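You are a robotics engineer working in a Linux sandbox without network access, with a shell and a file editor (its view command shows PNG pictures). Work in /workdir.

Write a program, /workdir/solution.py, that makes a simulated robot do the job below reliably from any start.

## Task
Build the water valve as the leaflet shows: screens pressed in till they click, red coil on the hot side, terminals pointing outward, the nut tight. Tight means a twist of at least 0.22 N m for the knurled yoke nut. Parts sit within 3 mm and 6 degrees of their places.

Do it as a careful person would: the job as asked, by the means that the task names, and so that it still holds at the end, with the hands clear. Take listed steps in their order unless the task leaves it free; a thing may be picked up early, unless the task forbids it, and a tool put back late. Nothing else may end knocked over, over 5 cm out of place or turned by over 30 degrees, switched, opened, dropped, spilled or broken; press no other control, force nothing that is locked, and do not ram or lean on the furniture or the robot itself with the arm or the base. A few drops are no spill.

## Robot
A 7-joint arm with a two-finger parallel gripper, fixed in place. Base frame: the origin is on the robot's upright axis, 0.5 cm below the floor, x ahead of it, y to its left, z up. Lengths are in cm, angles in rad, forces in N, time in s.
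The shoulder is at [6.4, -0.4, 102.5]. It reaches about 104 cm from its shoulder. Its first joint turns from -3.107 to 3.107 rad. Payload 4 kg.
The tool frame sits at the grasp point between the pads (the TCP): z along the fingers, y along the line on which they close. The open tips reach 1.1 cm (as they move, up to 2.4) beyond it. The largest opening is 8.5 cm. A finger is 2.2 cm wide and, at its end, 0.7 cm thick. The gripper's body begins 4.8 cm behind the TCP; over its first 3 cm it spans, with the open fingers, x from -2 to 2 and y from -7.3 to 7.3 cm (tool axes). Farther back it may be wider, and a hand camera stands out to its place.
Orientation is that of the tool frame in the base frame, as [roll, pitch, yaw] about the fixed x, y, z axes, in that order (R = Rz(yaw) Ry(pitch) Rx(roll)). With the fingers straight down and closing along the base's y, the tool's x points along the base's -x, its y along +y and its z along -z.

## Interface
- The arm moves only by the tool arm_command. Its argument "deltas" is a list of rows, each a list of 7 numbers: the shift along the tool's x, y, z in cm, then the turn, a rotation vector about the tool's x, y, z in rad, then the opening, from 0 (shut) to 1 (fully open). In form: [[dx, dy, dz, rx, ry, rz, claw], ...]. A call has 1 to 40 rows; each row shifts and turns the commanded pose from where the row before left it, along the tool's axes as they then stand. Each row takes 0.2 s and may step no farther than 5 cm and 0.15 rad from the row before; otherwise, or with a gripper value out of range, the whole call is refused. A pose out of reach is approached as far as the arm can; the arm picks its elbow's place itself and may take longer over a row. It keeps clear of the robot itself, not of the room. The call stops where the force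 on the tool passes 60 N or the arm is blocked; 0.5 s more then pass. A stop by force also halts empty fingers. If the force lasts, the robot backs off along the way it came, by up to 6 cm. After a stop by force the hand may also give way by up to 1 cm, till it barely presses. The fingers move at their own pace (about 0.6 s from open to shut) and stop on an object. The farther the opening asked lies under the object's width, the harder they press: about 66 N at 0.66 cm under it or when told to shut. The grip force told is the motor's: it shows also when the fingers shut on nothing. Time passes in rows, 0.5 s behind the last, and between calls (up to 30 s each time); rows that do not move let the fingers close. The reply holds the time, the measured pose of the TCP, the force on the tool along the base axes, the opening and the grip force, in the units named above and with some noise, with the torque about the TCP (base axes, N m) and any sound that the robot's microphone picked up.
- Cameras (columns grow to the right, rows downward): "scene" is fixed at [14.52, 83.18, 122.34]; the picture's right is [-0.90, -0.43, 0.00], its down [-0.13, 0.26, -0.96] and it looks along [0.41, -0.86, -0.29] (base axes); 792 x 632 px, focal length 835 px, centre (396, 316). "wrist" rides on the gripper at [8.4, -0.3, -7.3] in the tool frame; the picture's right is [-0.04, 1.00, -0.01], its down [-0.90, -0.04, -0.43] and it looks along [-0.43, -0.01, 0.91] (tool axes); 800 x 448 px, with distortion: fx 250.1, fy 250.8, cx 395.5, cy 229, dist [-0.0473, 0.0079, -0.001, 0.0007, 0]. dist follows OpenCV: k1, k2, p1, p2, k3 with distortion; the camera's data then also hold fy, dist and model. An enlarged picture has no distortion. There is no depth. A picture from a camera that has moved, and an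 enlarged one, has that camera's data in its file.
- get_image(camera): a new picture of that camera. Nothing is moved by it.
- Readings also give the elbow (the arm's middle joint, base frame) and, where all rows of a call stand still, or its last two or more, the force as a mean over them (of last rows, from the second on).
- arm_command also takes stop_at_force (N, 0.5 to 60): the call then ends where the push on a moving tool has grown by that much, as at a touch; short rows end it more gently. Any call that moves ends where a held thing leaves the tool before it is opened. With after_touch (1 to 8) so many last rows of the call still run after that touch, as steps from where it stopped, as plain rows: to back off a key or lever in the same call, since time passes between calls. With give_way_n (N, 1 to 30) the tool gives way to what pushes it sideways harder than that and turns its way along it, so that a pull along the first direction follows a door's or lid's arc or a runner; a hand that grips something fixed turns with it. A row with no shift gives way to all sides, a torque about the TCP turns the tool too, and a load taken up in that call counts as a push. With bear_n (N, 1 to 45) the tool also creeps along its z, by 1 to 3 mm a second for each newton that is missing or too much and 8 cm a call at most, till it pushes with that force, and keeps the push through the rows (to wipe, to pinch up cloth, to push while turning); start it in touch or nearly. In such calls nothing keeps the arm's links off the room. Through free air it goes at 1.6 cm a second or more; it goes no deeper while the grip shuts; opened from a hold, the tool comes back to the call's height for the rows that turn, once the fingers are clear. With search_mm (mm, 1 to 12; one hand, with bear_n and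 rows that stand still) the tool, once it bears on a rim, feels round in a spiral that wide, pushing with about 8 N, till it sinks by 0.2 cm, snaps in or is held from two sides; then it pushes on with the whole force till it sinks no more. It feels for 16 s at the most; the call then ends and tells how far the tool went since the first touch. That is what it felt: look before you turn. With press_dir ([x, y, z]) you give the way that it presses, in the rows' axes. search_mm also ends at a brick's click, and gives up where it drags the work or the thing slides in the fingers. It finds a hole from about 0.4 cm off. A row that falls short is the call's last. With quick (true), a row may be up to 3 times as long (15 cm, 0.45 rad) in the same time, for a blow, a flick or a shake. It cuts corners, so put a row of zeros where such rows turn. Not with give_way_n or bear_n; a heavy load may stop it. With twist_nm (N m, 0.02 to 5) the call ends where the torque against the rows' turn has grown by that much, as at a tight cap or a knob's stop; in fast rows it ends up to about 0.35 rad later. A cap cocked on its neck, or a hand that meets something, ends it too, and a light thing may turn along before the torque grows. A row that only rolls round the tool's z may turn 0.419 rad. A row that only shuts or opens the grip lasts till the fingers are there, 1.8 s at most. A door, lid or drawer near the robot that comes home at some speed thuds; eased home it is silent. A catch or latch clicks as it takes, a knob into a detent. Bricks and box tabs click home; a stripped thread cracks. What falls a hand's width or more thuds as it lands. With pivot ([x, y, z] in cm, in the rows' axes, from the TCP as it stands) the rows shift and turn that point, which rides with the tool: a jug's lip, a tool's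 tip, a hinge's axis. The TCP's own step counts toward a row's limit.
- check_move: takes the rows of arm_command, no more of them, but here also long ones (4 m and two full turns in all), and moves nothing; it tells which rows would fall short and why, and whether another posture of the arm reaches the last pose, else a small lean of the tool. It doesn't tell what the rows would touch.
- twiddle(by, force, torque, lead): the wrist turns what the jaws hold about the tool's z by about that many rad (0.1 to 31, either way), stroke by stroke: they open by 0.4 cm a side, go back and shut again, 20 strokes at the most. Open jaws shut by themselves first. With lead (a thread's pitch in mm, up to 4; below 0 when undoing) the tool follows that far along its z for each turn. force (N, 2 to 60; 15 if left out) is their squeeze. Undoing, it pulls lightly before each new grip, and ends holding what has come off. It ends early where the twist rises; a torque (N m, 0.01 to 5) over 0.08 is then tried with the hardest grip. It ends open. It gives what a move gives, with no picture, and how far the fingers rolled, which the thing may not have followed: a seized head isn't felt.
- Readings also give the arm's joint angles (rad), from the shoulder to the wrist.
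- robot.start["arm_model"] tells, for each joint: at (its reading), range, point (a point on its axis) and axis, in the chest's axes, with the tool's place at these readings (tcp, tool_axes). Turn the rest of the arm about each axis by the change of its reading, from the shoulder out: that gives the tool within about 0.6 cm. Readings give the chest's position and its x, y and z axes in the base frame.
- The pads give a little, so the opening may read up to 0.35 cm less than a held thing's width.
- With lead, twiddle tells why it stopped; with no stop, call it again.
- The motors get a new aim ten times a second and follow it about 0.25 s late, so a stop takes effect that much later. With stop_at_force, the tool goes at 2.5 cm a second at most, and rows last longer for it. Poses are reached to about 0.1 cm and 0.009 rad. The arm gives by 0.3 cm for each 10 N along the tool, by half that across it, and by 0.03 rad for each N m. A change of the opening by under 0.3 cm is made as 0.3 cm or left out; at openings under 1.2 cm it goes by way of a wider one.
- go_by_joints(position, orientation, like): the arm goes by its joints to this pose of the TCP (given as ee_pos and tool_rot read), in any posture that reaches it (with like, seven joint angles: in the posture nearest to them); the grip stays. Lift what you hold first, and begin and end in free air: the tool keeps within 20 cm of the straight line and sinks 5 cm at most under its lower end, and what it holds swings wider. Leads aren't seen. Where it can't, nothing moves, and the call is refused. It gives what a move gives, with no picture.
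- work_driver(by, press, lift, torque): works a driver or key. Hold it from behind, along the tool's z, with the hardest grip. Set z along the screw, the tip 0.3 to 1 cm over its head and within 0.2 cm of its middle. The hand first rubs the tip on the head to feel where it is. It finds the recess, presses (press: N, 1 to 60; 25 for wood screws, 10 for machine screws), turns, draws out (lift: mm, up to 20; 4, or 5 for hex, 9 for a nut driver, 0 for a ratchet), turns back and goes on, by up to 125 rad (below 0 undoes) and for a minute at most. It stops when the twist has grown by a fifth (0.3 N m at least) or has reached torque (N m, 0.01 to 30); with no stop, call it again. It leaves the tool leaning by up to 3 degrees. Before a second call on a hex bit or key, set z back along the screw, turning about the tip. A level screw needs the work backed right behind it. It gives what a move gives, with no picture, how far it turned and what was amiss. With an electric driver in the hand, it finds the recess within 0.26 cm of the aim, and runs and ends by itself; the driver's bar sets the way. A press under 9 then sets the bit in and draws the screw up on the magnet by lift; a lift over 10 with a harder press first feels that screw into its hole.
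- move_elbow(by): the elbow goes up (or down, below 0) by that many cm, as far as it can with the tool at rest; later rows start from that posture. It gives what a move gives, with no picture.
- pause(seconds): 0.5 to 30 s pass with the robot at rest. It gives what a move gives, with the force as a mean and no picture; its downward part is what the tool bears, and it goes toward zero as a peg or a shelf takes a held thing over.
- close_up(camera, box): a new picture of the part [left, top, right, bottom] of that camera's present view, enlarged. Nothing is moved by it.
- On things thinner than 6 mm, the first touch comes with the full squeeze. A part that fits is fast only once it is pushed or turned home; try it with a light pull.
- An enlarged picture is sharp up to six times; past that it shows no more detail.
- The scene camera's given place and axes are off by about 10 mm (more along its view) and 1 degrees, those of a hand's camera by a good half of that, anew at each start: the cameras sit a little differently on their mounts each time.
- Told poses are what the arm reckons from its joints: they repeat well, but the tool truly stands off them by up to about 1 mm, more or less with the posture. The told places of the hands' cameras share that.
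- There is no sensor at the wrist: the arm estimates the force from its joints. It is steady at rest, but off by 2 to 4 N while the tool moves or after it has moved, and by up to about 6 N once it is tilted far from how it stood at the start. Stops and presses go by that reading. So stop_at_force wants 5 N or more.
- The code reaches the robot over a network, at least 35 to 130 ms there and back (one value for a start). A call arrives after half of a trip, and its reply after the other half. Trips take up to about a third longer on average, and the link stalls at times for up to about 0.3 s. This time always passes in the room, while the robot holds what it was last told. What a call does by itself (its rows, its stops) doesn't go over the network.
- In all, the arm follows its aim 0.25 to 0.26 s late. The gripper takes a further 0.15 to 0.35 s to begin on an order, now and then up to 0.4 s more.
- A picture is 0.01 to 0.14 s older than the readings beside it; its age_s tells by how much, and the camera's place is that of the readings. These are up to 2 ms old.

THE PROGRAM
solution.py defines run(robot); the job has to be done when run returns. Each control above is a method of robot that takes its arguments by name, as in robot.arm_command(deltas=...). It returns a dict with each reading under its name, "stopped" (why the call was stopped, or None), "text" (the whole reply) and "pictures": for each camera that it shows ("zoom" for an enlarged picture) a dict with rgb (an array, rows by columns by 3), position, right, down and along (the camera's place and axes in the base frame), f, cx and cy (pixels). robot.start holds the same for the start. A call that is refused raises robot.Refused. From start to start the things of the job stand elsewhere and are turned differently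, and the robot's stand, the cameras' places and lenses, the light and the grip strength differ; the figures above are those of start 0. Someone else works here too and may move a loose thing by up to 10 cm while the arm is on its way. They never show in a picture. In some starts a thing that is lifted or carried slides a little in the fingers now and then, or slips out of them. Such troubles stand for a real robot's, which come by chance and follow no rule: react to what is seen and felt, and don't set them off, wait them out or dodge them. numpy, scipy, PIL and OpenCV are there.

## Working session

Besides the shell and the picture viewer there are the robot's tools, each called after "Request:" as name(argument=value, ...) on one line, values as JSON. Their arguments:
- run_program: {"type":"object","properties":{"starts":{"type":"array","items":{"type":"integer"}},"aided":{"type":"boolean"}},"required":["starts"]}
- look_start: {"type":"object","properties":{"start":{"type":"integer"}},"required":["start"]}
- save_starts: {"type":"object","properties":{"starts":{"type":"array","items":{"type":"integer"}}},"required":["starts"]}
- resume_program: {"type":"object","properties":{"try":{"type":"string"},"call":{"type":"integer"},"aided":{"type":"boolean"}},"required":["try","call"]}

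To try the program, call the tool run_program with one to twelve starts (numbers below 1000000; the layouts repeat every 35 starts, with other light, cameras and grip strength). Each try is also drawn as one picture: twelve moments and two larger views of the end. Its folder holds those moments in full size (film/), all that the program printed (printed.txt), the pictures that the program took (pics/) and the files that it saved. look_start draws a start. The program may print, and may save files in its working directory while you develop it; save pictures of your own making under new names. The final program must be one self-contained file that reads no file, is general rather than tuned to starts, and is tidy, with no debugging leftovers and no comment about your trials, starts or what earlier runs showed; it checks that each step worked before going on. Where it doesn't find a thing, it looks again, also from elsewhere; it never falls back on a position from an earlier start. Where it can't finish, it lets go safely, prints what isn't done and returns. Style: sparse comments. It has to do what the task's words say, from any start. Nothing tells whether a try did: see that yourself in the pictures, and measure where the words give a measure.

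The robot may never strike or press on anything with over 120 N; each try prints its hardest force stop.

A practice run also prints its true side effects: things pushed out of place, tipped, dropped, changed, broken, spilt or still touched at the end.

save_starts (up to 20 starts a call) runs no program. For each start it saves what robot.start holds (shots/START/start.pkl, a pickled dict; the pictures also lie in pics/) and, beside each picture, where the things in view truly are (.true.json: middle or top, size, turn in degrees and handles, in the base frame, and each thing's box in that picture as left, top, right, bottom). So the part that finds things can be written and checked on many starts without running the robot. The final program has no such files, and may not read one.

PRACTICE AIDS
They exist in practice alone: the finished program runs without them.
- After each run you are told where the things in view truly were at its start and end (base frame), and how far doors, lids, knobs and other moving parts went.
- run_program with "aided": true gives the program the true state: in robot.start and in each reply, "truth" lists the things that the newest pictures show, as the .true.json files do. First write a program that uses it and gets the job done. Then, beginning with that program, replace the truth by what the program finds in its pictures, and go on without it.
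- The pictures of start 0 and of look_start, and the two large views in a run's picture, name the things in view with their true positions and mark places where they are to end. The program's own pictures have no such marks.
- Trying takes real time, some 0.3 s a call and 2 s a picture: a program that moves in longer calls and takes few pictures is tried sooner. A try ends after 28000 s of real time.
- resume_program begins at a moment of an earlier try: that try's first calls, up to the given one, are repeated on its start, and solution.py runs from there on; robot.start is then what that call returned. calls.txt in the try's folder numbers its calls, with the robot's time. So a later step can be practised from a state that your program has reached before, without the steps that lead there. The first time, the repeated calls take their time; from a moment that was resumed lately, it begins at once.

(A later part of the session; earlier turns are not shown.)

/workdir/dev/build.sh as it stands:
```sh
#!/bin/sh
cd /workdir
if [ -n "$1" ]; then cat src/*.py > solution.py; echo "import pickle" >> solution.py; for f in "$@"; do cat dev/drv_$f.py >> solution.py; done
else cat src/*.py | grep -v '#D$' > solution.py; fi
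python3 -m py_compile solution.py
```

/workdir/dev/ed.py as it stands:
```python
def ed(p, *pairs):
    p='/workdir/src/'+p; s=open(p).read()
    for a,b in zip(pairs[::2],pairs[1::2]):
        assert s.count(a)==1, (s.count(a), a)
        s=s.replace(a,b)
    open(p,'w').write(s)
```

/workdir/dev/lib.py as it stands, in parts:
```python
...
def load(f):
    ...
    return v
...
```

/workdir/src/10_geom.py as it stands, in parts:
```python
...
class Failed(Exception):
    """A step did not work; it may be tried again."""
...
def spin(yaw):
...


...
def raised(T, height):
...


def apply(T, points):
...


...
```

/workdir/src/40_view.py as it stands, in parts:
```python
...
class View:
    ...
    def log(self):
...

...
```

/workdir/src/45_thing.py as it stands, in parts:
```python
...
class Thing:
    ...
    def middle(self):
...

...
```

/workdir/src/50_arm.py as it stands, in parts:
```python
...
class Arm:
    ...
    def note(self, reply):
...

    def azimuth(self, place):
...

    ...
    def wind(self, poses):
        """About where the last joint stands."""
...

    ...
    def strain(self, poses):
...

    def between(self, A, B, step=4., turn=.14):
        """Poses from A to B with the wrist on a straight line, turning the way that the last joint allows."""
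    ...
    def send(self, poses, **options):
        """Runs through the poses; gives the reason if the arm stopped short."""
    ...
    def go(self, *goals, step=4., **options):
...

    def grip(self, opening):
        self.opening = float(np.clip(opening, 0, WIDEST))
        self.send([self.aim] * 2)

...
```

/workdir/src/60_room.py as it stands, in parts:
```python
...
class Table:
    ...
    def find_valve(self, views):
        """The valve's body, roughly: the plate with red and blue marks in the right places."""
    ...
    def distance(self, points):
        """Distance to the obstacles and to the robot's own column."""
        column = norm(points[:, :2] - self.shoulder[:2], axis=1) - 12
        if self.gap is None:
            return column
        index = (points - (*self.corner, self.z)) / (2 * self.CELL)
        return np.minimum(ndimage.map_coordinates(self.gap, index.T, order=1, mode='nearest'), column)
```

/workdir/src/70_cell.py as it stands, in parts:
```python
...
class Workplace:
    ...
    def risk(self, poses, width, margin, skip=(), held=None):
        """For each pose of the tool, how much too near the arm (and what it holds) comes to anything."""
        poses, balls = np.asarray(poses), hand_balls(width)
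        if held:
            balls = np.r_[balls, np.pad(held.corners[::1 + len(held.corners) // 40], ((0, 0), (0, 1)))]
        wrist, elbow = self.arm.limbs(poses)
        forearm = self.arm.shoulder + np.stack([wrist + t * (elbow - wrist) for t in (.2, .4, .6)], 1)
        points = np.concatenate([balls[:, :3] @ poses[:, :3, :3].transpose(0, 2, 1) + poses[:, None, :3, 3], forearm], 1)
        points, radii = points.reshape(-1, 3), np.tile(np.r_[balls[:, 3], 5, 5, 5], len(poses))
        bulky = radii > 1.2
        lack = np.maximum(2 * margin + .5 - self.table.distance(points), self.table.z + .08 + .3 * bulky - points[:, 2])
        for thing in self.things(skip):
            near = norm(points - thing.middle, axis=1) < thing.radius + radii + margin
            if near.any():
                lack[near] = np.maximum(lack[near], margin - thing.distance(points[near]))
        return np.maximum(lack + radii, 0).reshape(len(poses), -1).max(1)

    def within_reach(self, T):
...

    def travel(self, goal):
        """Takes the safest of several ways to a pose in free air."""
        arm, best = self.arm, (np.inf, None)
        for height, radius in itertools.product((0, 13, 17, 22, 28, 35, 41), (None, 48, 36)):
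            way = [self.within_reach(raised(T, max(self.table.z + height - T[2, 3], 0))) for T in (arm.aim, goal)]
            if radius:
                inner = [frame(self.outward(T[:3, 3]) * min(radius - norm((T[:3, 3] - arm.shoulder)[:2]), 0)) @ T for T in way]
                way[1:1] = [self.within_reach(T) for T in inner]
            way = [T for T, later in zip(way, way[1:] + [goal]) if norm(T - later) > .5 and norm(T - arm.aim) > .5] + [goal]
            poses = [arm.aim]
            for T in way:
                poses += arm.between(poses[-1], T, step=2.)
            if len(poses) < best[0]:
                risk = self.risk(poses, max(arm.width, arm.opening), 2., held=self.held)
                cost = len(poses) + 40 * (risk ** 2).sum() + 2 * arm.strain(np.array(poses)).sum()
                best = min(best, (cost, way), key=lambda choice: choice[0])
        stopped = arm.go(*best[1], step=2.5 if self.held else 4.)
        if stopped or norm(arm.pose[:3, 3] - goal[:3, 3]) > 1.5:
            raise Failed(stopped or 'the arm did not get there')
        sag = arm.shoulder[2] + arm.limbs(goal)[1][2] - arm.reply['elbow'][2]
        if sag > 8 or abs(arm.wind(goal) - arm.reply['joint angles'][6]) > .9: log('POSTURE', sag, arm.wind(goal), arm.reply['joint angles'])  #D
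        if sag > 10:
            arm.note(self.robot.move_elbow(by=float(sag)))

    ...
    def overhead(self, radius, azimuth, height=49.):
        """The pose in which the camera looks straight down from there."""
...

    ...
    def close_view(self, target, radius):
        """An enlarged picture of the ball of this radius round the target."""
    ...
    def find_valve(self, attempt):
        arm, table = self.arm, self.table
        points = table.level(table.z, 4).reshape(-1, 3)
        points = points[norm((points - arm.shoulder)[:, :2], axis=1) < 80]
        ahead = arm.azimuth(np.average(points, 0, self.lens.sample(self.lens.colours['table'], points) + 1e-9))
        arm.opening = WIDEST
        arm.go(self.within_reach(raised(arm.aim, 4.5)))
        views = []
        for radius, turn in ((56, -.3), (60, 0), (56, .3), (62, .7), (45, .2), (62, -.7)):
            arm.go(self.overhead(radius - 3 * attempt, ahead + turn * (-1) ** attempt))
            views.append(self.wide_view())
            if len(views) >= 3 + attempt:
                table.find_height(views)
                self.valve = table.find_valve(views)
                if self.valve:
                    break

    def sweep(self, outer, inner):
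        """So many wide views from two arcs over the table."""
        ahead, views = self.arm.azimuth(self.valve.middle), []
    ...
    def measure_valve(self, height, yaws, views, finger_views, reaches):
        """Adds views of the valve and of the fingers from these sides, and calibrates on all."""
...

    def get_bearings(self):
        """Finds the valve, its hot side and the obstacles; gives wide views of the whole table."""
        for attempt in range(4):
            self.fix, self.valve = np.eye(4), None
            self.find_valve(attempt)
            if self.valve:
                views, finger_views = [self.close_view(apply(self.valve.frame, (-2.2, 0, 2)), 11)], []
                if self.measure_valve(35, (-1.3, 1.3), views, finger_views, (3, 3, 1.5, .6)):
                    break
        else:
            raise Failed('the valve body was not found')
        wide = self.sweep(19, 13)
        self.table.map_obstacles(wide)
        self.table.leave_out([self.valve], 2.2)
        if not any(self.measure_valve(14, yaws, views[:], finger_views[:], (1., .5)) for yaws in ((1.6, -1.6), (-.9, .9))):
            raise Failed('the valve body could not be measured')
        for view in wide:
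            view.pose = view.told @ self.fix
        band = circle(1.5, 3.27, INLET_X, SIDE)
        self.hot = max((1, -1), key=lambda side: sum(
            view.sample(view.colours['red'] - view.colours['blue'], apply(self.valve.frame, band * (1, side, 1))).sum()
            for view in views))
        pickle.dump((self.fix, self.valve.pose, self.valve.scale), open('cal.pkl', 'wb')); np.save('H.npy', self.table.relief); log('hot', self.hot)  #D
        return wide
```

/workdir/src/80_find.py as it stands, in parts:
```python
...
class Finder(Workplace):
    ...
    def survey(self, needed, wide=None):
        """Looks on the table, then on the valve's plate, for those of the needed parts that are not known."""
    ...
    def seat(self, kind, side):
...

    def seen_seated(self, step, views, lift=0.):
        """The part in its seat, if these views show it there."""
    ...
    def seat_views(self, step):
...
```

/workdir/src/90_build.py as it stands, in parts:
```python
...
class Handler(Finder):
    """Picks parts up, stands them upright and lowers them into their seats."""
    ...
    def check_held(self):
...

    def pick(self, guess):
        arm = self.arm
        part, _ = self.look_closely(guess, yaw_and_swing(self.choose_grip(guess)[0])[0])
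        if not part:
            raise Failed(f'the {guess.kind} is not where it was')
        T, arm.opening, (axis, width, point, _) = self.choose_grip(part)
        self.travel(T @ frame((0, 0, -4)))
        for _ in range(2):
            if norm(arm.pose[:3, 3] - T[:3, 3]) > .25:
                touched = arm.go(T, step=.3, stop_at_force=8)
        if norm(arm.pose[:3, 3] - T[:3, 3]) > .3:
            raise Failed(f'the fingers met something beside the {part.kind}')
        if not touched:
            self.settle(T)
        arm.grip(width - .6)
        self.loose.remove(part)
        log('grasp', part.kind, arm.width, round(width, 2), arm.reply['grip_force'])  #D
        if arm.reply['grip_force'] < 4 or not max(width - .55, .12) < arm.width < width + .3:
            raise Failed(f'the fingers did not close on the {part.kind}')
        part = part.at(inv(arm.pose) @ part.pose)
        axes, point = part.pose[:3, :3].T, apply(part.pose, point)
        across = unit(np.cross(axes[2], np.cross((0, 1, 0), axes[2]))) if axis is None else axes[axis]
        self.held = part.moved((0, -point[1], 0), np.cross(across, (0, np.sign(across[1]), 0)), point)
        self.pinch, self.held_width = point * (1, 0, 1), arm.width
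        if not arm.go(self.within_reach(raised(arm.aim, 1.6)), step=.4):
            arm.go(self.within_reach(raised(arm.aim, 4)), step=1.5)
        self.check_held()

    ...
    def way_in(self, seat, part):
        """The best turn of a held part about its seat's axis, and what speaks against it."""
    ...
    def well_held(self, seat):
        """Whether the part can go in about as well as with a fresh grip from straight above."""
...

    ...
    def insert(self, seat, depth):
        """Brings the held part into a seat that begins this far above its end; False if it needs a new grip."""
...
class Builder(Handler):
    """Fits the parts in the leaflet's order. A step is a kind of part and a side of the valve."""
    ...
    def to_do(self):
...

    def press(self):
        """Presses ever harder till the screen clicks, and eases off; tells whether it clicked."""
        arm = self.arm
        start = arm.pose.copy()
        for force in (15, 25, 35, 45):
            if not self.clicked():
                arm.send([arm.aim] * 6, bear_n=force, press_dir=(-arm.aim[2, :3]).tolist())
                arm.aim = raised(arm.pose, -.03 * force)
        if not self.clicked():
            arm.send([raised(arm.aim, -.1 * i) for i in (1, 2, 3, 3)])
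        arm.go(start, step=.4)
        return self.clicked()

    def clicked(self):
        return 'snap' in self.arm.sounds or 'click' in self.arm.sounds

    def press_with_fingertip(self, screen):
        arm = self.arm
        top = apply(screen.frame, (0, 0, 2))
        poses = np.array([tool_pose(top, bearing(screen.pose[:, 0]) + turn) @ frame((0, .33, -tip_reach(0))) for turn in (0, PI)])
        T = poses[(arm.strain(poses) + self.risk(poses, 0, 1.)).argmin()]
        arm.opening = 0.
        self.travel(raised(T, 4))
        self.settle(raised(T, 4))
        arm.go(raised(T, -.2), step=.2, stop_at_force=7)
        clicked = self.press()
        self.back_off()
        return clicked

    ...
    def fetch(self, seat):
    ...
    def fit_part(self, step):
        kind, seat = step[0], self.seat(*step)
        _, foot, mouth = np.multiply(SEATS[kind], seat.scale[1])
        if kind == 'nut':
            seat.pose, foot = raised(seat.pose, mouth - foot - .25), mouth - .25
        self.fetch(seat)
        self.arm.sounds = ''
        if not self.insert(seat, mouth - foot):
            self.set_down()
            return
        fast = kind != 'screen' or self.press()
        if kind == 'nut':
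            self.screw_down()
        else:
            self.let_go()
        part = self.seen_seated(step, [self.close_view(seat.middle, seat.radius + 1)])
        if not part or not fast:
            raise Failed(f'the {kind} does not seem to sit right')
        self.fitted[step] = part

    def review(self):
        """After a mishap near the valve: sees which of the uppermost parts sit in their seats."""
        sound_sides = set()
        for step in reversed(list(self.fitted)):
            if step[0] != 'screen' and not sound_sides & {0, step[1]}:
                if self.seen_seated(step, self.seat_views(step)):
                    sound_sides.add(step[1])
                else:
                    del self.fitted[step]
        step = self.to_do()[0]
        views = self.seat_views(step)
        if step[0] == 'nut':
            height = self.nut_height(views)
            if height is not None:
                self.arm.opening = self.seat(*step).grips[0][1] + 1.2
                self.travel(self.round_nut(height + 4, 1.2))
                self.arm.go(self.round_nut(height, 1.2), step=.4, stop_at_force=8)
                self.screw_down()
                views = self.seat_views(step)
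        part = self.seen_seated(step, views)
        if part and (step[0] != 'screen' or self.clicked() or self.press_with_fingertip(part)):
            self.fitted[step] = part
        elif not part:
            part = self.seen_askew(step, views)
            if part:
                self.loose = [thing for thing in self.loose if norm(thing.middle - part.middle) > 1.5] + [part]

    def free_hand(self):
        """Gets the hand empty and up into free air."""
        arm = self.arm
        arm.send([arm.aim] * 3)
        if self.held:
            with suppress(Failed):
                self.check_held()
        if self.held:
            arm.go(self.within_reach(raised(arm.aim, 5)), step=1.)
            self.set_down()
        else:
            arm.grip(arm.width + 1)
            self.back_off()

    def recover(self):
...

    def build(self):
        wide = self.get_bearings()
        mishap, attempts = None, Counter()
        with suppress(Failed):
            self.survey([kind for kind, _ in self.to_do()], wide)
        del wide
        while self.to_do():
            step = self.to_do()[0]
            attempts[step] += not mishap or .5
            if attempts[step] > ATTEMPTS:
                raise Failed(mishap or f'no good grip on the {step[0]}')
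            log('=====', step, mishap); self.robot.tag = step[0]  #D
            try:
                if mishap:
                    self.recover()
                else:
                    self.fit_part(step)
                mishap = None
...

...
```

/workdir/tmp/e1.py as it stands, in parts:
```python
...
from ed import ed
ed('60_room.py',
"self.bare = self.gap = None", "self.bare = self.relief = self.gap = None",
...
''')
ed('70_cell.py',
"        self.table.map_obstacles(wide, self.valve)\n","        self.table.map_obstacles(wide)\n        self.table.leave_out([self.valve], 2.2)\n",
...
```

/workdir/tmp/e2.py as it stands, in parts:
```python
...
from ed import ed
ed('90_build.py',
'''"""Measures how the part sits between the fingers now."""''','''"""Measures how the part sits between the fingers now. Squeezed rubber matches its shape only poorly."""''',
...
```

```bash
cd /workdir && python3 -c "
import pickle,numpy as np,glob
np.set_printoptions(suppress=True,precision=2,linewidth=200)
for s in list(range(40))+[74,109]:
    d=pickle.load(open(f'shots/{s}/start.pkl','rb')); q=np.array(d['joint angles']); p=d['ee_pos']
    if abs(q[2])>.3 or q[1]<-.05 or abs(q[4])>.3: print(s,q,p,round(np.arctan2(p[1],p[0]-6),2))
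"; for d in runs/01[45]_start*; do python3 -c "
import pickle,sys; d=pickle.load(open('$d/start.pkl','rb')); q=d['joint angles']
if abs(q[2])>.3: print('$d',q)"; done; grep -h POSTURE runs/014_start*/log.txt | cut -c1-130
```

```text
1 [ 0.17  0.35  0.81  1.51 -0.26  1.39 -2.49] [45.75, -16.56, 105.11] -0.39
4 [ 0.45  0.54  0.79  1.48 -0.39  1.29 -2.76] [54.34, -1.85, 98.54] -0.04
5 [ 0.14  0.27  0.57  1.55 -0.15  1.36 -2.7 ] [45.59, -11.56, 105.43] -0.28
6 [-0.16  0.23  0.51  1.42 -0.11  1.52 -2.48] [40.81, -21.11, 110.76] -0.55
11 [-0.29  0.47  0.51  1.33 -0.23  1.4  -2.35] [46.79, -27.66, 103.3] -0.6
12 [ 0.19  0.57  0.79  1.52 -0.41  1.23 -2.48] [52.54, -13.95, 95.94] -0.29
13 [ 0.1   0.21  0.36  1.41 -0.07  1.53 -2.89] [45.46, -6.87, 111.49] -0.17
14 [-0.09  0.42  0.67  1.37 -0.26  1.44 -2.39] [46.61, -22.94, 105.41] -0.51
15 [-0.04  0.23  0.49  1.53 -0.11  1.4  -2.61] [43.01, -16.16, 107.03] -0.41
16 [-0.17  0.23  0.48  1.42 -0.11  1.52 -2.49] [41.07, -20.67, 110.84] -0.53
18 [ 0.11  0.6  -0.56  1.38  0.32  1.25  2.45] [51.9, 21.49, 96.85] 0.44
19 [-0.05  0.49  0.64  1.39 -0.29  1.36 -2.45] [50.22, -20.68, 101.6] -0.44
20 [-0.34  0.5   0.38  1.45 -0.19  1.23 -2.4 ] [47.25, -26.79, 97.67] -0.58
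22 [ 2.11 -0.43  1.25  1.37  0.43  1.88  2.4 ] [37.1, 6.62, 120.01] 0.21
24 [-0.39  0.36 -1.05  1.4   0.31  1.55  2.51] [44.18, 12.7, 110.82] 0.32
26 [-0.21  0.48  0.52  1.4  -0.24  1.32 -2.4 ] [48.05, -24.89, 100.7] -0.53
27 [ 0.17  0.22  0.56  1.36 -0.12  1.6  -2.76] [44.9, -10.0, 113.23] -0.25
29 [-0.09  0.5   0.65  1.37 -0.3   1.38 -2.4 ] [49.4, -22.74, 102.13] -0.48
32 [-0.5   0.46  0.35  1.16 -0.15  1.55 -2.33] [44.54, -31.87, 108.23] -0.69
33 [-0.44  0.26 -0.99  1.36  0.21  1.64  2.62] [41.74, 11.18, 114.57] 0.3
38 [ 0.41  0.21  0.72  1.44 -0.14  1.54 -2.84] [45.02, -5.54, 111.52] -0.14
39 [ 2.13 -0.75  1.5   1.68  0.74  1.54  2.45] [45.89, -2.73, 102.34] -0.07
74 [-0.62  0.57 -1.37  1.58  0.56  1.46  2.35] [45.14, 8.98, 104.12] 0.23
runs/014_start1 [0.168, 0.351, 0.808, 1.508, -0.255, 1.391, -2.487]
runs/014_start4 [0.447, 0.536, 0.789, 1.477, -0.387, 1.29, -2.761]
runs/014_start5 [0.141, 0.271, 0.571, 1.552, -0.148, 1.365, -2.698]
runs/014_start6 [-0.161, 0.232, 0.511, 1.419, -0.113, 1.52, -2.475]
runs/015_start15 [-0.035, 0.234, 0.492, 1.534, -0.112, 1.401, -2.608]
runs/015_start16 [-0.169, 0.229, 0.483, 1.415, -0.106, 1.522, -2.494]
runs/015_start19 [-0.047, 0.492, 0.639, 1.386, -0.293, 1.36, -2.45]
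runs/015_start20 [-0.342, 0.499, 0.379, 1.45, -0.192, 1.227, -2.4]
runs/015_start22 [2.108, -0.429, 1.255, 1.368, 0.428, 1.883, 2.396]
runs/015_start26 [-0.213, 0.482, 0.522, 1.401, -0.241, 1.321, -2.398]
runs/015_start27 [0.171, 0.22, 0.565, 1.358, -0.117, 1.597, -2.761]
runs/015_start29 [-0.087, 0.496, 0.653, 1.368, -0.298, 1.377, -2.402]
POSTURE 14.190449749058786 2.504065974076567 [-0.3, 1.71, -1.215, 1.11, 0.283, 1.031, 1.759]
POSTURE 9.650002264817218 -1.9000000000000001 [0.199, 0.953, 1.204, 1.707, -0.958, 1.19, -1.103]
```

```bash
cd /workdir && cat > tmp/e3.py <<'EOF'
import sys; sys.path.insert(0,'dev')
from ed import ed
ed('60_room.py',
"        column = norm(points[:, :2] - self.shoulder[:2], axis=1) - 12\n",
"        column = norm(np.maximum(points - self.shoulder, (-np.inf, -np.inf, 0)), axis=1) - 11\n")
ed('70_cell.py',
'''        bulky = radii > 1.2
        lack = np.maximum(2 * margin + .5 - self.table.distance(points), self.table.z + .08 + .3 * bulky - points[:, 2])
''','''        lack = self.table.z + .08 + .3 * (radii > 1.2) - points[:, 2]
''',
'''        return np.maximum(lack + radii, 0).reshape(len(poses), -1).max(1)
''','''        rough = margin + (.5 + radii - self.table.distance(points)) / 2
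        return np.maximum([lack + radii, rough], 0).reshape(2, len(poses), -1).max(2).sum(0)
''',
'''    def travel(self, goal):
        """Takes the safest of several ways to a pose in free air."""
        arm, best = self.arm, (np.inf, None)
        for height, radius in itertools.product((0, 13, 17, 22, 28, 35, 41), (None, 48, 36)):
''','''    def safest_way(self, goal):
        arm, best = self.arm, (np.inf, None)
        lowest = 13 * (norm((goal - arm.aim)[:2, 3]) > 5)
        for height, radius in itertools.product((lowest, 15, 18, 22, 28, 35, 41), (None, 48, 36)):
''',
'''                cost = len(poses) + 40 * (risk ** 2).sum() + 2 * arm.strain(np.array(poses)).sum()
                best = min(best, (cost, way), key=lambda choice: choice[0])
        stopped = arm.go(*best[1], step=2.5 if self.held else 4.)
''','''                cost = len(poses) + 25 * (risk ** 2 + risk ** 4).sum() + 2 * arm.strain(np.array(poses)).sum()
                best = min(best, (cost, way), key=lambda choice: choice[0])
        return best[1]

    def untangle(self):
        """If the arm has left its usual posture, gets it back high over the table."""
        arm = self.arm
        if arm.tangled():
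            high = self.overhead(54, arm.azimuth(arm.pose[:3, 3]))
            arm.go(*self.safest_way(high))
            with suppress(self.robot.Refused):
                arm.go_by_joints(high)

    def travel(self, goal):
        """Takes the hand from free air to a pose in free air."""
        arm = self.arm
        self.untangle()
        stopped = arm.go(*self.safest_way(goal), step=2.5 if self.held else 4.)
''',
'''        arm.go(self.within_reach(raised(arm.aim, 4.5)))
        views = []
''','''        arm.go(self.within_reach(raised(arm.aim, max(table.z + 36.5 - arm.aim[2, 3], 0))))
        self.untangle()
        views = []
''',
'''    def get_bearings(self):
        """Finds the valve, its hot side and the obstacles; gives wide views of the whole table."""
        for attempt in range(4):
            self.fix, self.valve = np.eye(4), None
            self.find_valve(attempt)
            if self.valve:
                views, finger_views = [self.close_view(apply(self.valve.frame, (-2.2, 0, 2)), 11)], []
                if self.measure_valve(35, (-1.3, 1.3), views, finger_views, (3, 3, 1.5, .6)):
                    break
        else:
            raise Failed('the valve body was not found')
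''','''    def get_bearings(self, attempt):
        """Finds the valve, its hot side and the obstacles; gives wide views of the whole table."""
        self.fix, self.valve = np.eye(4), None
        self.find_valve(attempt)
        views, finger_views = [self.close_view(apply(self.valve.frame, (-2.2, 0, 2)), 11)], []
        if not self.measure_valve(35, (-1.3, 1.3), views, finger_views, (3, 3, 1.5, .6)):
            raise Failed('the valve body was not recognised')
''',
'''                if self.valve:
                    break

    def sweep''','''                if self.valve:
                    return
        raise Failed('the valve body was not found')

    def sweep''')
ed('50_arm.py',
'''    def grip(self, opening):''','''    def tangled(self):
        first, _, third, _, fifth, sixth, _ = self.reply['joint angles']
        return max(abs(first - self.azimuth(self.pose[:3, 3])), abs(third), abs(fifth)) > 1.55 or sixth < 0

    def go_by_joints(self, T):
        usual = [float(self.azimuth(T[:3, 3])), .3, 0., 1., 0., 1.4, float(self.wind(T))]
        turn = Rotation.from_matrix(T[:3, :3]).as_euler('xyz')
        self.note(self.robot.go_by_joints(position=T[:3, 3].tolist(), orientation=turn.tolist(), like=usual))
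        self.aim = self.pose.copy()

    def grip(self, opening):''')
ed('90_build.py',
'''    def review(self):
        """After a mishap near the valve: sees which of the uppermost parts sit in their seats."""
        sound_sides = set()
        for step in reversed(list(self.fitted)):
            if step[0] != 'screen' and not sound_sides & {0, step[1]}:
                if self.seen_seated(step, self.seat_views(step)):
                    sound_sides.add(step[1])
                else:
                    del self.fitted[step]
        step = self.to_do()[0]
        views = self.seat_views(step)
''','''    def inspect(self, step):
        """Finishes the step if its part is in the seat after all; tells whether the part is there, even askew."""
        views = self.seat_views(step)
''',
'''                self.loose = [thing for thing in self.loose if norm(thing.middle - part.middle) > 1.5] + [part]
''','''                self.loose = [thing for thing in self.loose if norm(thing.middle - part.middle) > 1.5] + [part]
        return bool(part)

    def review(self):
        """After a mishap near the valve: sees how far each of its two stacks is built."""
        current = self.to_do()[0]
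        covered = self.inspect(current)
        for side in (1, -1):
            if not covered or current[1] == -side:
                stack = [step for step in self.fitted if step[0] != 'screen' and step[1] != -side][::-1]
                gone = list(itertools.takewhile(lambda step: not self.seen_seated(step, self.seat_views(step)), stack))
                for step in gone if len(gone) < 3 else ():
                    del self.fitted[step]
        if self.to_do() and self.to_do()[0] != current and current not in self.fitted:
            self.inspect(self.to_do()[0])
''',
'''        wide = self.get_bearings()
        mishap, attempts = None, Counter()
        with suppress(Failed):
            self.survey([kind for kind, _ in self.to_do()], wide)
        del wide
''','''        self.take_stock()
        mishap, attempts = None, Counter()
''',
'''    def build(self):
''','''    def take_stock(self):
        for attempt in range(5):
            try:
                wide = self.get_bearings(attempt)
                break
            except Failed:
                if attempt == 4:
                    raise
        with suppress(Failed):
            self.survey([kind for kind, _ in self.to_do()], wide)

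    def build(self):
''')
EOF
python3 tmp/e3.py; grep -n "sounds" src/*.py; sed -n 205,260p runs/015_start16/log.txt | grep -v '^#' | cut -c1-200; sed -n 545,660p runs/015_start16/log.txt | grep -v '^#' | cut -c1-200
```

```text
src/50_arm.py:40:        self.robot, self.sounds = robot, ''
src/50_arm.py:54:        self.sounds += ' '.join(line for line in reply.get('text', '').splitlines() if line.startswith('heard'))
src/90_build.py:245:        return 'snap' in self.arm.sounds or 'click' in self.arm.sounds
src/90_build.py:339:        self.arm.sounds = ''
grasp screen 0.32 0.34 26.5
well held? -0.15 -0.15
MISHAP stopped in row 7: the held thing left the tool; the commanded pose is now the measured one
===== ('screen', -1) stopped in row 7: the held thing left the tool; the commanded pose is now the measured one
===== ('screen', -1) None
guess [54.79   0.39  73.612] [screen0:0.84@[54.9  0.5 74.7], screen121:0.55@[55.2  0.3 74.3], screen100:0.38@[55.   0.6 74.6]]
SURVEY [red coil0:0.90@[57.9 27.9 74.9], blue coil0:0.90@[48.3  1.2 74.9], guide0:0.98@[ 53.7 -12.3  76.3], guide0:0.98@[47.9 33.6 76.3], nut0:0.84@[38.8 51.4 74.8], diaphragm0:0.94@[42.3  5.7 74.5], 
grip screen0:0.84@[54.9  0.5 74.7] cost 0.06 0.06 w 0.3350060872955743 z [ 0.  0. -1.] x [0.351 0.936 0.   ]
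close screen0:0.84@[54.9  0.5 74.7] -> [screen0:0.76@[54.9  0.6 74.8], screen0:0.87@[54.9  0.6 74.8], screen122:0.47@[54.7  0.7 74.4]] screen0:0.87@[54.9  0.6 74.8]
grip screen0:0.87@[54.9  0.6 74.8] cost 0.04 0.04 w 0.3350060872955743 z [ 0.  0. -1.] x [0.684 0.73  0.   ]
grasp screen 0.32 0.34 26.0
well held? -0.14 -0.15
grasp red coil 3.11 3.13 18.4
well held? 0.16 0.15
MISHAP stopped in row 15: the held thing left the tool; the commanded pose is now the measured one
===== ('red coil', 1) stopped in row 15: the held thing left the tool; the commanded pose is now the measured one
===== ('red coil', 1) None
guess [57.59  27.99  73.612] [red coil90:0.77@[57.1 28.1 75.1], red coil90:0.63@[57.1 28.1 75.1], red coil90:0.63@[57.1 28.1 75.2]]
SURVEY [blue coil0:0.90@[48.3  1.2 74.9], nut0:0.84@[38.8 51.4 74.8], yoke0:0.87@[33.4  9.2 74.1], rack0:0.81@[46.6 17.5 74.3], red coil90:0.77@[57.1 28.1 75.1]]
grip red coil90:0.77@[57.1 28.1 75.1] cost 4.08 4.08 w 5.0250913094336145 z [-0.023 -0.564 -0.825] x [ 0.033  0.825 -0.565]
close red coil90:0.77@[57.1 28.1 75.1] -> [red coil90:0.82@[57.1 28.1 75.2], red coil90:0.82@[57.1 28.1 75.2], red coil91:0.72@[57.1 28.1 75.1]] red coil88:0.81@[57.1 28.1 75.2]
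grip red coil90:0.82@[57.1 28.1 75.2] cost 4.08 4.08 w 5.0250913094336145 z [-0.036 -0.564 -0.825] x [ 0.052  0.824 -0.565]
grasp red coil 5.0 5.03 18.0
MISHAP the red coil slipped out of the fingers
===== ('red coil', 1) the red coil slipped out of the fingers
===== ('red coil', 1) None
guess [56.79  27.19  73.612] [red coil90:0.79@[56.7 27.  75.1], red coil90:0.70@[56.7 27.  75.1], red coil90:0.66@[56.6 27.  75.2]]
SURVEY [blue coil0:0.90@[48.3  1.2 74.9], nut0:0.84@[38.8 51.4 74.8], yoke0:0.87@[33.4  9.2 74.1], rack0:0.81@[46.6 17.5 74.3], red coil90:0.79@[56.7 27.  75.1]]
grip red coil90:0.79@[56.7 27.  75.1] cost 4.08 4.08 w 5.0250913094336145 z [ 0.036 -0.563 -0.825] x [-0.053  0.824 -0.565]
close red coil90:0.79@[56.7 27.  75.1] -> [red coil90:0.83@[56.7 27.  75.2], red coil89:0.83@[56.7 27.  75.2], red coil90:0.76@[56.7 27.1 75.1]] red coil90:0.82@[56.7 27.1 75.2]
grip red coil90:0.83@[56.7 27.  75.2] cost 4.08 4.08 w 5.0250913094336145 z [ 0.036 -0.563 -0.825] x [-0.053  0.824 -0.565]
grasp red coil 5.0 5.03 18.0
well held? 192.16 0.15
SET DOWN red coil0:0.00@[48.  34.  74.9] -4.07 [-0.763  0.316 -0.564] [-0.521  0.216  0.826]
POSTURE 8.250007088747296 2.4444528062437207 [0.119, 1.623, -1.325, 0.552, 0.541, 1.883, 2.025]
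```

```bash
cd /workdir && cat > tmp/e4.py <<'EOF'
import sys; sys.path.insert(0,'dev')
from ed import ed
ed('90_build.py',
"arm.grip(width - .6)","arm.grip(width - (.6 if part.kind == 'diaphragm' else 1.1))",
'''    def press(self):
        """Presses ever harder till the screen clicks, and eases off; tells whether it clicked."""
        arm = self.arm
        start = arm.pose.copy()
        for force in (15, 25, 35, 45):
            if not self.clicked():
                arm.send([arm.aim] * 6, bear_n=force, press_dir=(-arm.aim[2, :3]).tolist())
                arm.aim = raised(arm.pose, -.03 * force)
        if not self.clicked():
            arm.send([raised(arm.aim, -.1 * i) for i in (1, 2, 3, 3)])
        arm.go(start, step=.4)
        return self.clicked()

    def clicked(self):
        return 'snap' in self.arm.sounds or 'click' in self.arm.sounds

    def press_with_fingertip(self, screen):
''','''    def screens(self):
        return [part for part in self.fitted.values() if part.kind == 'screen']

    def clicked(self, new=1):
        """Whether the fitted screens and this many new ones have clicked, with none popping out since."""
        heard = self.arm.sounds.count
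        return heard('snap') + heard('click') - heard('pop') >= len(self.screens()) + new

    def press(self, new=1):
        """Presses ever harder till the screen clicks, and eases off; tells whether it clicked."""
        arm = self.arm
        start = arm.pose.copy()
        for force in (15, 25, 35, 45):
            if not self.clicked(new):
                arm.send([arm.aim] * 6, bear_n=force, press_dir=(-arm.aim[2, :3]).tolist())
                arm.aim = raised(arm.pose, -.03 * force)
        if not self.clicked(new):
            arm.send([raised(arm.aim, -.1 * i) for i in (1, 2, 3, 3)])
        arm.go(start, step=.4)
        return self.clicked(new)

    def press_with_fingertip(self, screen, new=1):
''',
"        clicked = self.press()\n","        clicked = self.press(new)\n",
"        self.fetch(seat)\n        self.arm.sounds = ''\n",
'''        if not self.clicked(0) and not any(self.press_with_fingertip(screen, 0) for screen in self.screens()):
            raise Failed('a screen has come loose')
        self.fetch(seat)
''')
EOF
python3 tmp/e4.py; cat > dev/drv_fault.py <<'EOF'
_rng = None; _done = set(); _insert = Handler.insert; _press = Builder.press
def _faulty(self, seat, depth):
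    global _rng
    if _rng is None: _rng = np.random.default_rng(int(abs(self.robot.start['ee_pos'][0]) * 1000))
    key = (seat.kind, round(seat.middle[1])); arm = self.arm
    if key not in _done:
        _done.add(key)
        if _rng.random() < .3 and self.well_held(seat):
            goal = seat.pose @ spin(self.way_in(seat, self.held)[0])
            poses = [arm.aim]
            for T in self.safest_way(raised(goal @ inv(self.held.pose), depth + 2)): poses += arm.between(poses[-1], T, 2.5)
            n = min(len(poses), int(_rng.uniform(.3, 1.15) * len(poses)) + 1)
            arm.send(poses[1:n] + [poses[n - 1]])
            o = arm.opening; arm.grip(arm.width + .8); arm.grip(o)
            log('MISHAP INJECTED', seat.kind, n, len(poses), apply(inv(self.valve.pose), arm.pose[:3, 3]))
            self.check_held()
    return _insert(self, seat, depth)
Handler.insert = _faulty
def _lazy(self, new=1):
    if 'press' not in _done and self.held:
        _done.add('press')
        if _rng.random() < .4: log('MISHAP INJECTED no press'); return self.clicked()
    return _press(self, new)
Builder.press = _lazy
EOF
dev/build.sh log fault main
```

```text
(no output)
```

Request:
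run_program(starts=[10,11,12,13,17,18,21,22,23,39], aided=true)

```text
start 10: the program ran to its end; ended at 1645 s after 861 calls; force stops 0; side effects: none; picture: runs/016_start10/film.png
truly, at the start (base frame, cm): diaphragm middle [42.2, 9.5, 82.7], turned 128.0 degrees; plunger middle [55.9, 23.5, 83.7], turned -88.0 degrees; plunger guide middle [53.3, 8.7, 84.6], turned -123.0 degrees; red coil middle [71.6, -27.6, 83.2], turned 142.0 degrees; diaphragm middle [47.1, -5.0, 82.7], turned -23.0 degrees; plunger middle [55.3, 19.0, 83.7], turned -118.0 degrees; plunger guide middle [47.6, 0.8, 84.6], turned 2.0 degrees; blue coil middle [58.8, -19.7, 83.2], turned 106.0 degrees; coil yoke middle [73.6, 18.8, 82.5], turned 179.0 degrees; inlet screen middle [53.1, 0.0, 82.9], turned 87.0 degrees; inlet screen middle [65.3, 13.3, 82.9], turned 14.0 degrees; knurled yoke nut middle [68.0, 37.3, 83.1], turned -132.0 degrees
truly, at the end (base frame, cm): plunger guide middle [69.4, 0.0, 87.9], turned 79.0 degrees; red coil middle [69.2, 7.0, 88.3], turned 91.0 degrees; plunger guide middle [69.3, 6.2, 87.9], turned 92.0 degrees; blue coil middle [69.3, -0.9, 88.3], turned -89.0 degrees; coil yoke middle [69.3, 3.2, 90.1], turned 91.0 degrees; inlet screen middle [63.9, -0.1, 87.3], turned -89.0 degrees; inlet screen middle [63.9, 6.1, 87.3], turned 90.0 degrees; knurled yoke nut middle [69.3, 3.1, 91.1], turned 140.0 degrees; plunger rack middle [55.3, 21.5, 82.6], turned -97.0 degrees

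start 11: the program ran to its end; ended at 2539 s after 1140 calls; force stops 0; side effects: none; picture: runs/016_start11/film.png
truly, at the start (base frame, cm): diaphragm middle [58.5, 56.1, 75.5], turned 138.0 degrees; plunger middle [67.1, 27.5, 76.4], turned 127.0 degrees; plunger guide middle [54.7, 13.7, 77.2], turned -158.0 degrees; red coil middle [62.7, -22.2, 75.9], turned 174.0 degrees; diaphragm middle [53.2, 3.6, 75.5], turned 43.0 degrees; plunger middle [65.4, 23.5, 76.4], turned 54.0 degrees; plunger guide middle [58.5, -6.7, 77.2], turned -43.0 degrees; blue coil middle [66.7, 15.0, 75.9], turned -149.0 degrees; coil yoke middle [47.2, -30.5, 75.2], turned 140.0 degrees; inlet screen middle [59.5, -30.3, 75.6], turned 61.0 degrees; inlet screen middle [49.3, -1.0, 75.6], turned -58.0 degrees; knurled yoke nut middle [56.5, 9.1, 75.9], turned -177.0 degrees
truly, at the end (base frame, cm): diaphragm middle [69.7, -1.7, 79.1], turned -123.0 degrees; plunger guide middle [70.9, -3.7, 78.7], turned -140.0 degrees; red coil middle [70.7, 4.5, 80.6], turned 84.0 degrees; diaphragm middle [70.5, 3.8, 78.2], turned -143.0 degrees; plunger guide middle [70.6, 3.8, 80.2], turned 41.0 degrees; blue coil middle [55.8, -14.7, 75.9], turned -113.0 degrees; coil yoke middle [47.2, -30.5, 75.2], turned 140.0 degrees; inlet screen middle [64.9, -1.6, 79.6], turned 84.0 degrees; inlet screen middle [65.5, 4.3, 79.6], turned 84.0 degrees; knurled yoke nut middle [56.5, 9.1, 75.9], turned -177.0 degrees
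Stopped: no good grip on the blue coil. Not done: blue coil, yoke, nut

start 12: the program ran to its end; ended at 1749 s after 945 calls; force stops 0; side effects: none; picture: runs/016_start12/film.png
truly, at the start (base frame, cm): diaphragm middle [55.1, 34.9, 68.2], turned 37.0 degrees; plunger middle [68.7, 34.1, 69.1], turned 138.0 degrees; plunger guide middle [72.9, 1.7, 69.9], turned 30.0 degrees; red coil middle [60.1, 0.5, 68.6], turned 71.0 degrees; diaphragm middle [51.3, 17.1, 68.2], turned 159.0 degrees; plunger middle [69.6, 29.9, 69.1], turned -176.0 degrees; plunger guide middle [51.9, 12.3, 69.9], turned 34.0 degrees; blue coil middle [54.2, 25.1, 68.6], turned -43.0 degrees; coil yoke middle [48.0, 7.9, 68.0], turned 4.0 degrees; inlet screen middle [46.4, 16.5, 68.4], turned 17.0 degrees; inlet screen middle [52.9, 1.3, 68.4], turned 171.0 degrees; knurled yoke nut middle [49.4, 28.1, 68.6], turned 127.0 degrees
truly, at the end (base frame, cm): plunger guide middle [66.8, 17.4, 72.8], turned 84.0 degrees; red coil middle [66.7, 18.1, 73.2], turned 93.0 degrees; plunger guide middle [67.1, 11.6, 72.8], turned 61.0 degrees; blue coil middle [67.1, 10.8, 73.2], turned -87.0 degrees; coil yoke middle [66.9, 14.5, 74.8], turned 93.0 degrees; inlet screen middle [61.7, 17.2, 72.3], turned 93.0 degrees; inlet screen middle [62.0, 11.3, 72.3], turned 93.0 degrees; knurled yoke nut middle [66.9, 14.5, 75.7], turned -144.0 degrees

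start 13: the program ran to its end; ended at 1630 s after 815 calls; force stops 0; side effects: none; picture: runs/016_start13/film.png
truly, at the start (base frame, cm): diaphragm middle [56.7, 22.8, 74.6], turned -124.0 degrees; plunger middle [67.7, 20.9, 75.5], turned 40.0 degrees; plunger guide middle [82.4, 17.2, 76.5], turned 144.0 degrees; red coil middle [48.6, -24.2, 75.0], turned 60.0 degrees; diaphragm middle [51.0, 24.7, 74.6], turned 145.0 degrees; plunger middle [66.6, 16.9, 75.5], turned 154.0 degrees; plunger guide middle [73.6, -8.6, 76.5], turned 70.0 degrees; blue coil middle [50.7, -8.4, 75.0], turned 91.0 degrees; coil yoke middle [81.1, -23.3, 74.3], turned 93.0 degrees; inlet screen middle [60.1, -0.9, 74.7], turned 168.0 degrees; inlet screen middle [76.1, 27.1, 74.7], turned -149.0 degrees; knurled yoke nut middle [82.3, 9.8, 75.0], turned 68.0 degrees
truly, at the end (base frame, cm): diaphragm middle [69.0, 6.1, 78.4], turned -39.0 degrees; plunger middle [71.3, 0.5, 78.9], turned -94.0 degrees; plunger guide middle [82.4, 17.2, 76.5], turned 144.0 degrees; red coil middle [48.6, -24.2, 75.0], turned 60.0 degrees; diaphragm middle [71.3, 0.5, 77.5], turned -8.0 degrees; plunger guide middle [69.4, 4.0, 76.6], turned -54.0 degrees; blue coil middle [50.7, -8.4, 75.0], turned 91.0 degrees; coil yoke middle [81.1, -23.3, 74.3], turned 93.0 degrees; inlet screen middle [66.8, 6.6, 79.1], turned -94.0 degrees; inlet screen middle [66.3, 0.9, 79.1], turned 86.0 degrees; knurled yoke nut middle [82.3, 9.8, 75.0], turned 68.0 degrees; plunger rack middle [67.1, 18.9, 74.5], turned -105.0 degrees
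Stopped: the diaphragm was not found. Not done: diaphragm, plunger, guide, guide, red coil, blue coil, yoke, nut

start 17: the program ran to its end; ended at 1178 s after 539 calls; force stops 0; side effects: none; picture: runs/016_start17/film.png
truly, at the start (base frame, cm): diaphragm middle [66.6, -15.8, 83.2], turned -90.0 degrees; plunger middle [75.0, 12.9, 84.1], turned -117.0 degrees; plunger guide middle [61.0, 17.9, 85.1], turned -101.0 degrees; red coil middle [53.5, 36.1, 83.6], turned 70.0 degrees; diaphragm middle [63.2, 40.7, 83.2], turned -174.0 degrees; plunger middle [77.1, 9.1, 84.1], turned -139.0 degrees; plunger guide middle [60.4, -7.9, 85.1], turned 145.0 degrees; blue coil middle [73.7, 26.4, 83.6], turned -46.0 degrees; coil yoke middle [52.1, -35.6, 82.9], turned 120.0 degrees; inlet screen middle [53.2, -26.9, 83.3], turned 100.0 degrees; inlet screen middle [60.8, -24.2, 83.3], turned 173.0 degrees; knurled yoke nut middle [55.6, 1.0, 83.6], turned 162.0 degrees
truly, at the end (base frame, cm): diaphragm middle [66.6, -15.8, 83.2], turned -90.0 degrees; plunger middle [75.0, 12.9, 84.1], turned -117.0 degrees; plunger guide middle [61.0, 17.9, 85.1], turned -101.0 degrees; red coil middle [53.5, 36.1, 83.6], turned 70.0 degrees; diaphragm middle [63.2, 40.7, 83.2], turned -174.0 degrees; plunger middle [77.1, 9.1, 84.1], turned -139.0 degrees; plunger guide middle [60.4, -7.9, 85.1], turned 145.0 degrees; blue coil middle [73.7, 26.4, 83.6], turned -46.0 degrees; coil yoke middle [52.1, -35.6, 82.9], turned 120.0 degrees; inlet screen middle [67.0, -2.2, 87.7], turned -96.0 degrees; inlet screen middle [60.8, -24.2, 83.3], turned 173.0 degrees; knurled yoke nut middle [55.6, 1.0, 83.6], turned 162.0 degrees
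Stopped: no good grip on the screen. Not done: screen, diaphragm, diaphragm, plunger, plunger, guide, guide, red coil, blue coil, yoke, nut

start 18: the program ran to its end; ended at 1678 s after 847 calls; force stops 0; side effects: none; picture: runs/016_start18/film.png
truly, at the start (base frame, cm): diaphragm middle [50.9, 6.2, 66.9], turned 10.0 degrees; plunger middle [64.8, 25.2, 67.8], turned -129.0 degrees; plunger guide middle [73.7, 38.6, 68.8], turned -59.0 degrees; red coil middle [57.6, -4.9, 67.3], turned -126.0 degrees; diaphragm middle [49.5, 23.3, 66.9], turned -173.0 degrees; plunger middle [65.8, 21.4, 67.8], turned -35.0 degrees; plunger guide middle [50.9, 43.8, 68.8], turned 32.0 degrees; blue coil middle [48.4, 17.2, 67.3], turned 141.0 degrees; coil yoke middle [71.6, -5.5, 66.6], turned 62.0 degrees; inlet screen middle [53.3, 27.8, 67.0], turned 0.0 degrees; inlet screen middle [46.1, 10.4, 67.0], turned 22.0 degrees; knurled yoke nut middle [63.2, 37.2, 67.3], turned 38.0 degrees; plunger rack middle [65.3, 23.3, 66.7], turned -74.0 degrees; valve leaflet middle [88.4, 13.3, 77.8], turned -82.0 degrees
truly, at the end (base frame, cm): plunger guide middle [66.1, 11.4, 72.0], turned 15.0 degrees; red coil middle [66.0, 12.1, 72.4], turned 97.0 degrees; plunger guide middle [66.6, 6.1, 72.0], turned -111.0 degrees; blue coil middle [66.7, 5.4, 72.5], turned -84.0 degrees; coil yoke middle [66.3, 8.8, 74.3], turned 97.0 degrees; inlet screen middle [62.0, 5.6, 71.4], turned -84.0 degrees; inlet screen middle [61.5, 10.9, 71.4], turned 94.0 degrees; knurled yoke nut middle [66.4, 8.7, 75.2], turned -71.0 degrees; plunger rack middle [65.3, 23.3, 66.7], turned -74.0 degrees

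start 21: the program ran to its end; ended at 1530 s after 794 calls; force stops 0; side effects: none; picture: runs/016_start21/film.png
truly, at the start (base frame, cm): diaphragm middle [50.9, 16.7, 78.9], turned 9.0 degrees; plunger middle [47.6, 27.4, 79.9], turned 116.0 degrees; plunger guide middle [46.9, 36.9, 80.8], turned 85.0 degrees; red coil middle [38.2, 26.1, 79.4], turned 53.0 degrees; diaphragm middle [42.6, 17.9, 78.9], turned -138.0 degrees; plunger middle [50.2, 23.0, 79.9], turned 39.0 degrees; plunger guide middle [71.3, -7.4, 80.8], turned -54.0 degrees; blue coil middle [67.2, 21.9, 79.4], turned -70.0 degrees; coil yoke middle [53.9, -19.6, 78.6], turned -3.0 degrees; inlet screen middle [70.0, 29.0, 79.1], turned -104.0 degrees; inlet screen middle [44.4, -4.7, 79.1], turned 57.0 degrees; knurled yoke nut middle [37.9, 13.0, 79.3], turned 121.0 degrees; plunger rack middle [48.9, 25.2, 78.8], turned -59.0 degrees
truly, at the end (base frame, cm): plunger guide middle [58.5, 9.2, 84.1], turned 135.0 degrees; red coil middle [58.5, 10.1, 84.5], turned 95.0 degrees; plunger guide middle [59.1, 2.2, 84.1], turned 160.0 degrees; blue coil middle [59.2, 1.4, 84.5], turned -88.0 degrees; coil yoke middle [58.9, 5.7, 86.3], turned -84.0 degrees; inlet screen middle [53.1, 1.7, 83.5], turned 95.0 degrees; inlet screen middle [52.5, 8.6, 83.5], turned 96.0 degrees; knurled yoke nut middle [58.8, 5.7, 87.3], turned -11.0 degrees; plunger rack middle [48.9, 25.2, 78.8], turned -59.0 degrees

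start 22: the program ran to its end; ended at 962 s after 595 calls; force stops 0; side effects: none; picture: runs/016_start22/film.png
truly, at the start (base frame, cm): diaphragm middle [40.6, 33.0, 82.5], turned -118.0 degrees; plunger middle [52.0, 33.5, 83.5], turned 104.0 degrees; plunger guide middle [48.5, 15.0, 84.4], turned -74.0 degrees; red coil middle [73.5, 45.6, 83.0], turned -27.0 degrees; diaphragm middle [77.6, 27.1, 82.5], turned -42.0 degrees; plunger middle [53.0, 29.0, 83.5], turned 16.0 degrees; plunger guide middle [64.5, 27.9, 84.4], turned 180.0 degrees; blue coil middle [75.9, 14.3, 83.0], turned 155.0 degrees; coil yoke middle [49.6, -17.5, 82.3], turned 150.0 degrees; inlet screen middle [54.7, -9.1, 82.7], turned 18.0 degrees; inlet screen middle [57.0, 23.6, 82.7], turned -40.0 degrees; knurled yoke nut middle [48.5, -0.1, 82.9], turned 44.0 degrees
truly, at the end (base frame, cm): diaphragm middle [63.2, 29.7, 82.8], turned -68.0 degrees; plunger middle [52.0, 33.5, 83.5], turned 104.0 degrees; plunger guide middle [48.5, 15.0, 84.4], turned -74.0 degrees; red coil middle [73.5, 45.6, 83.0], turned -27.0 degrees; diaphragm middle [67.8, 12.5, 85.4], turned 2.0 degrees; plunger middle [53.0, 29.0, 83.5], turned 16.0 degrees; plunger guide middle [64.9, 28.0, 84.4], turned 178.0 degrees; blue coil middle [75.9, 14.3, 83.0], turned 155.0 degrees; coil yoke middle [49.6, -17.5, 82.3], turned 150.0 degrees; inlet screen middle [62.2, 6.4, 87.0], turned -92.0 degrees; inlet screen middle [62.4, 12.6, 87.0], turned 89.0 degrees; knurled yoke nut middle [48.5, -0.1, 82.9], turned 44.0 degrees; plunger rack middle [52.5, 31.3, 82.4], turned -77.0 degrees
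Stopped: no good grip on the diaphragm. Not done: diaphragm, plunger, plunger, guide, guide, red coil, blue coil, yoke, nut

start 23: the program ran to its end; ended at 1380 s after 791 calls; force stops 0; side effects: none; picture: runs/016_start23/film.png
truly, at the start (base frame, cm): diaphragm middle [33.7, 39.8, 71.0], turned -174.0 degrees; plunger middle [40.8, 41.8, 71.9], turned 143.0 degrees; plunger guide middle [48.0, 44.3, 72.7], turned -63.0 degrees; red coil middle [64.2, 42.7, 71.4], turned 150.0 degrees; diaphragm middle [35.4, 8.2, 71.0], turned 0.0 degrees; plunger middle [40.8, 37.6, 71.9], turned 51.0 degrees; plunger guide middle [33.2, 32.1, 72.7], turned -129.0 degrees; blue coil middle [42.4, 13.9, 71.4], turned 120.0 degrees; coil yoke middle [33.4, 21.8, 70.7], turned -132.0 degrees; inlet screen middle [58.5, 15.2, 71.1], turned 117.0 degrees; inlet screen middle [31.5, 43.6, 71.1], turned 89.0 degrees; knurled yoke nut middle [45.0, 34.9, 71.4], turned -102.0 degrees; plunger rack middle [40.8, 39.7, 70.9], turned -90.0 degrees
truly, at the end (base frame, cm): plunger guide middle [52.0, 22.8, 75.7], turned -180.0 degrees; red coil middle [51.9, 29.3, 76.1], turned 92.0 degrees; plunger guide middle [51.9, 28.6, 75.7], turned -81.0 degrees; blue coil middle [52.0, 22.1, 76.1], turned -89.0 degrees; coil yoke middle [52.0, 25.7, 77.8], turned -88.0 degrees; inlet screen middle [47.0, 28.5, 75.2], turned -89.0 degrees; inlet screen middle [47.1, 22.8, 75.2], turned -89.0 degrees; knurled yoke nut middle [52.0, 25.8, 78.7], turned 68.0 degrees; plunger rack middle [40.8, 39.7, 70.9], turned -90.0 degrees; valve leaflet middle [76.4, 18.4, 81.9], turned -96.0 degrees; spray bottle middle [45.5, -9.2, 82.9], turned 143.0 degrees

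start 39: the program ran to its end; ended at 1124 s after 593 calls; force stops 0; side effects: none; picture: runs/016_start39/film.png
truly, at the start (base frame, cm): diaphragm middle [72.8, 19.0, 66.5], turned 104.0 degrees; plunger middle [61.5, 27.3, 67.5], turned -98.0 degrees; plunger guide middle [71.4, 17.3, 68.4], turned -89.0 degrees; red coil middle [55.2, 18.4, 67.0], turned -31.0 degrees; diaphragm middle [55.0, 5.2, 66.5], turned 71.0 degrees; plunger middle [62.9, 23.4, 67.5], turned 56.0 degrees; plunger guide middle [73.7, 23.9, 68.4], turned 91.0 degrees; blue coil middle [68.9, -10.1, 67.0], turned 175.0 degrees; coil yoke middle [77.8, -17.4, 66.2], turned 146.0 degrees; inlet screen middle [56.5, 29.7, 66.7], turned -145.0 degrees; inlet screen middle [61.4, -3.3, 66.7], turned -154.0 degrees; knurled yoke nut middle [77.6, 28.2, 66.9], turned -139.0 degrees
truly, at the end (base frame, cm): plunger guide middle [73.5, 10.5, 71.6], turned 68.0 degrees; red coil middle [73.5, 11.1, 72.1], turned 96.0 degrees; plunger guide middle [74.1, 4.7, 71.6], turned -38.0 degrees; blue coil middle [74.2, 4.0, 72.1], turned -84.0 degrees; coil yoke middle [73.9, 7.7, 73.9], turned -84.0 degrees; inlet screen middle [68.6, 10.0, 71.0], turned -84.0 degrees; inlet screen middle [69.2, 4.3, 71.0], turned -84.0 degrees; knurled yoke nut middle [73.8, 7.6, 74.8], turned -37.0 degrees; plunger rack middle [62.2, 25.4, 66.4], turned -70.0 degrees
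```

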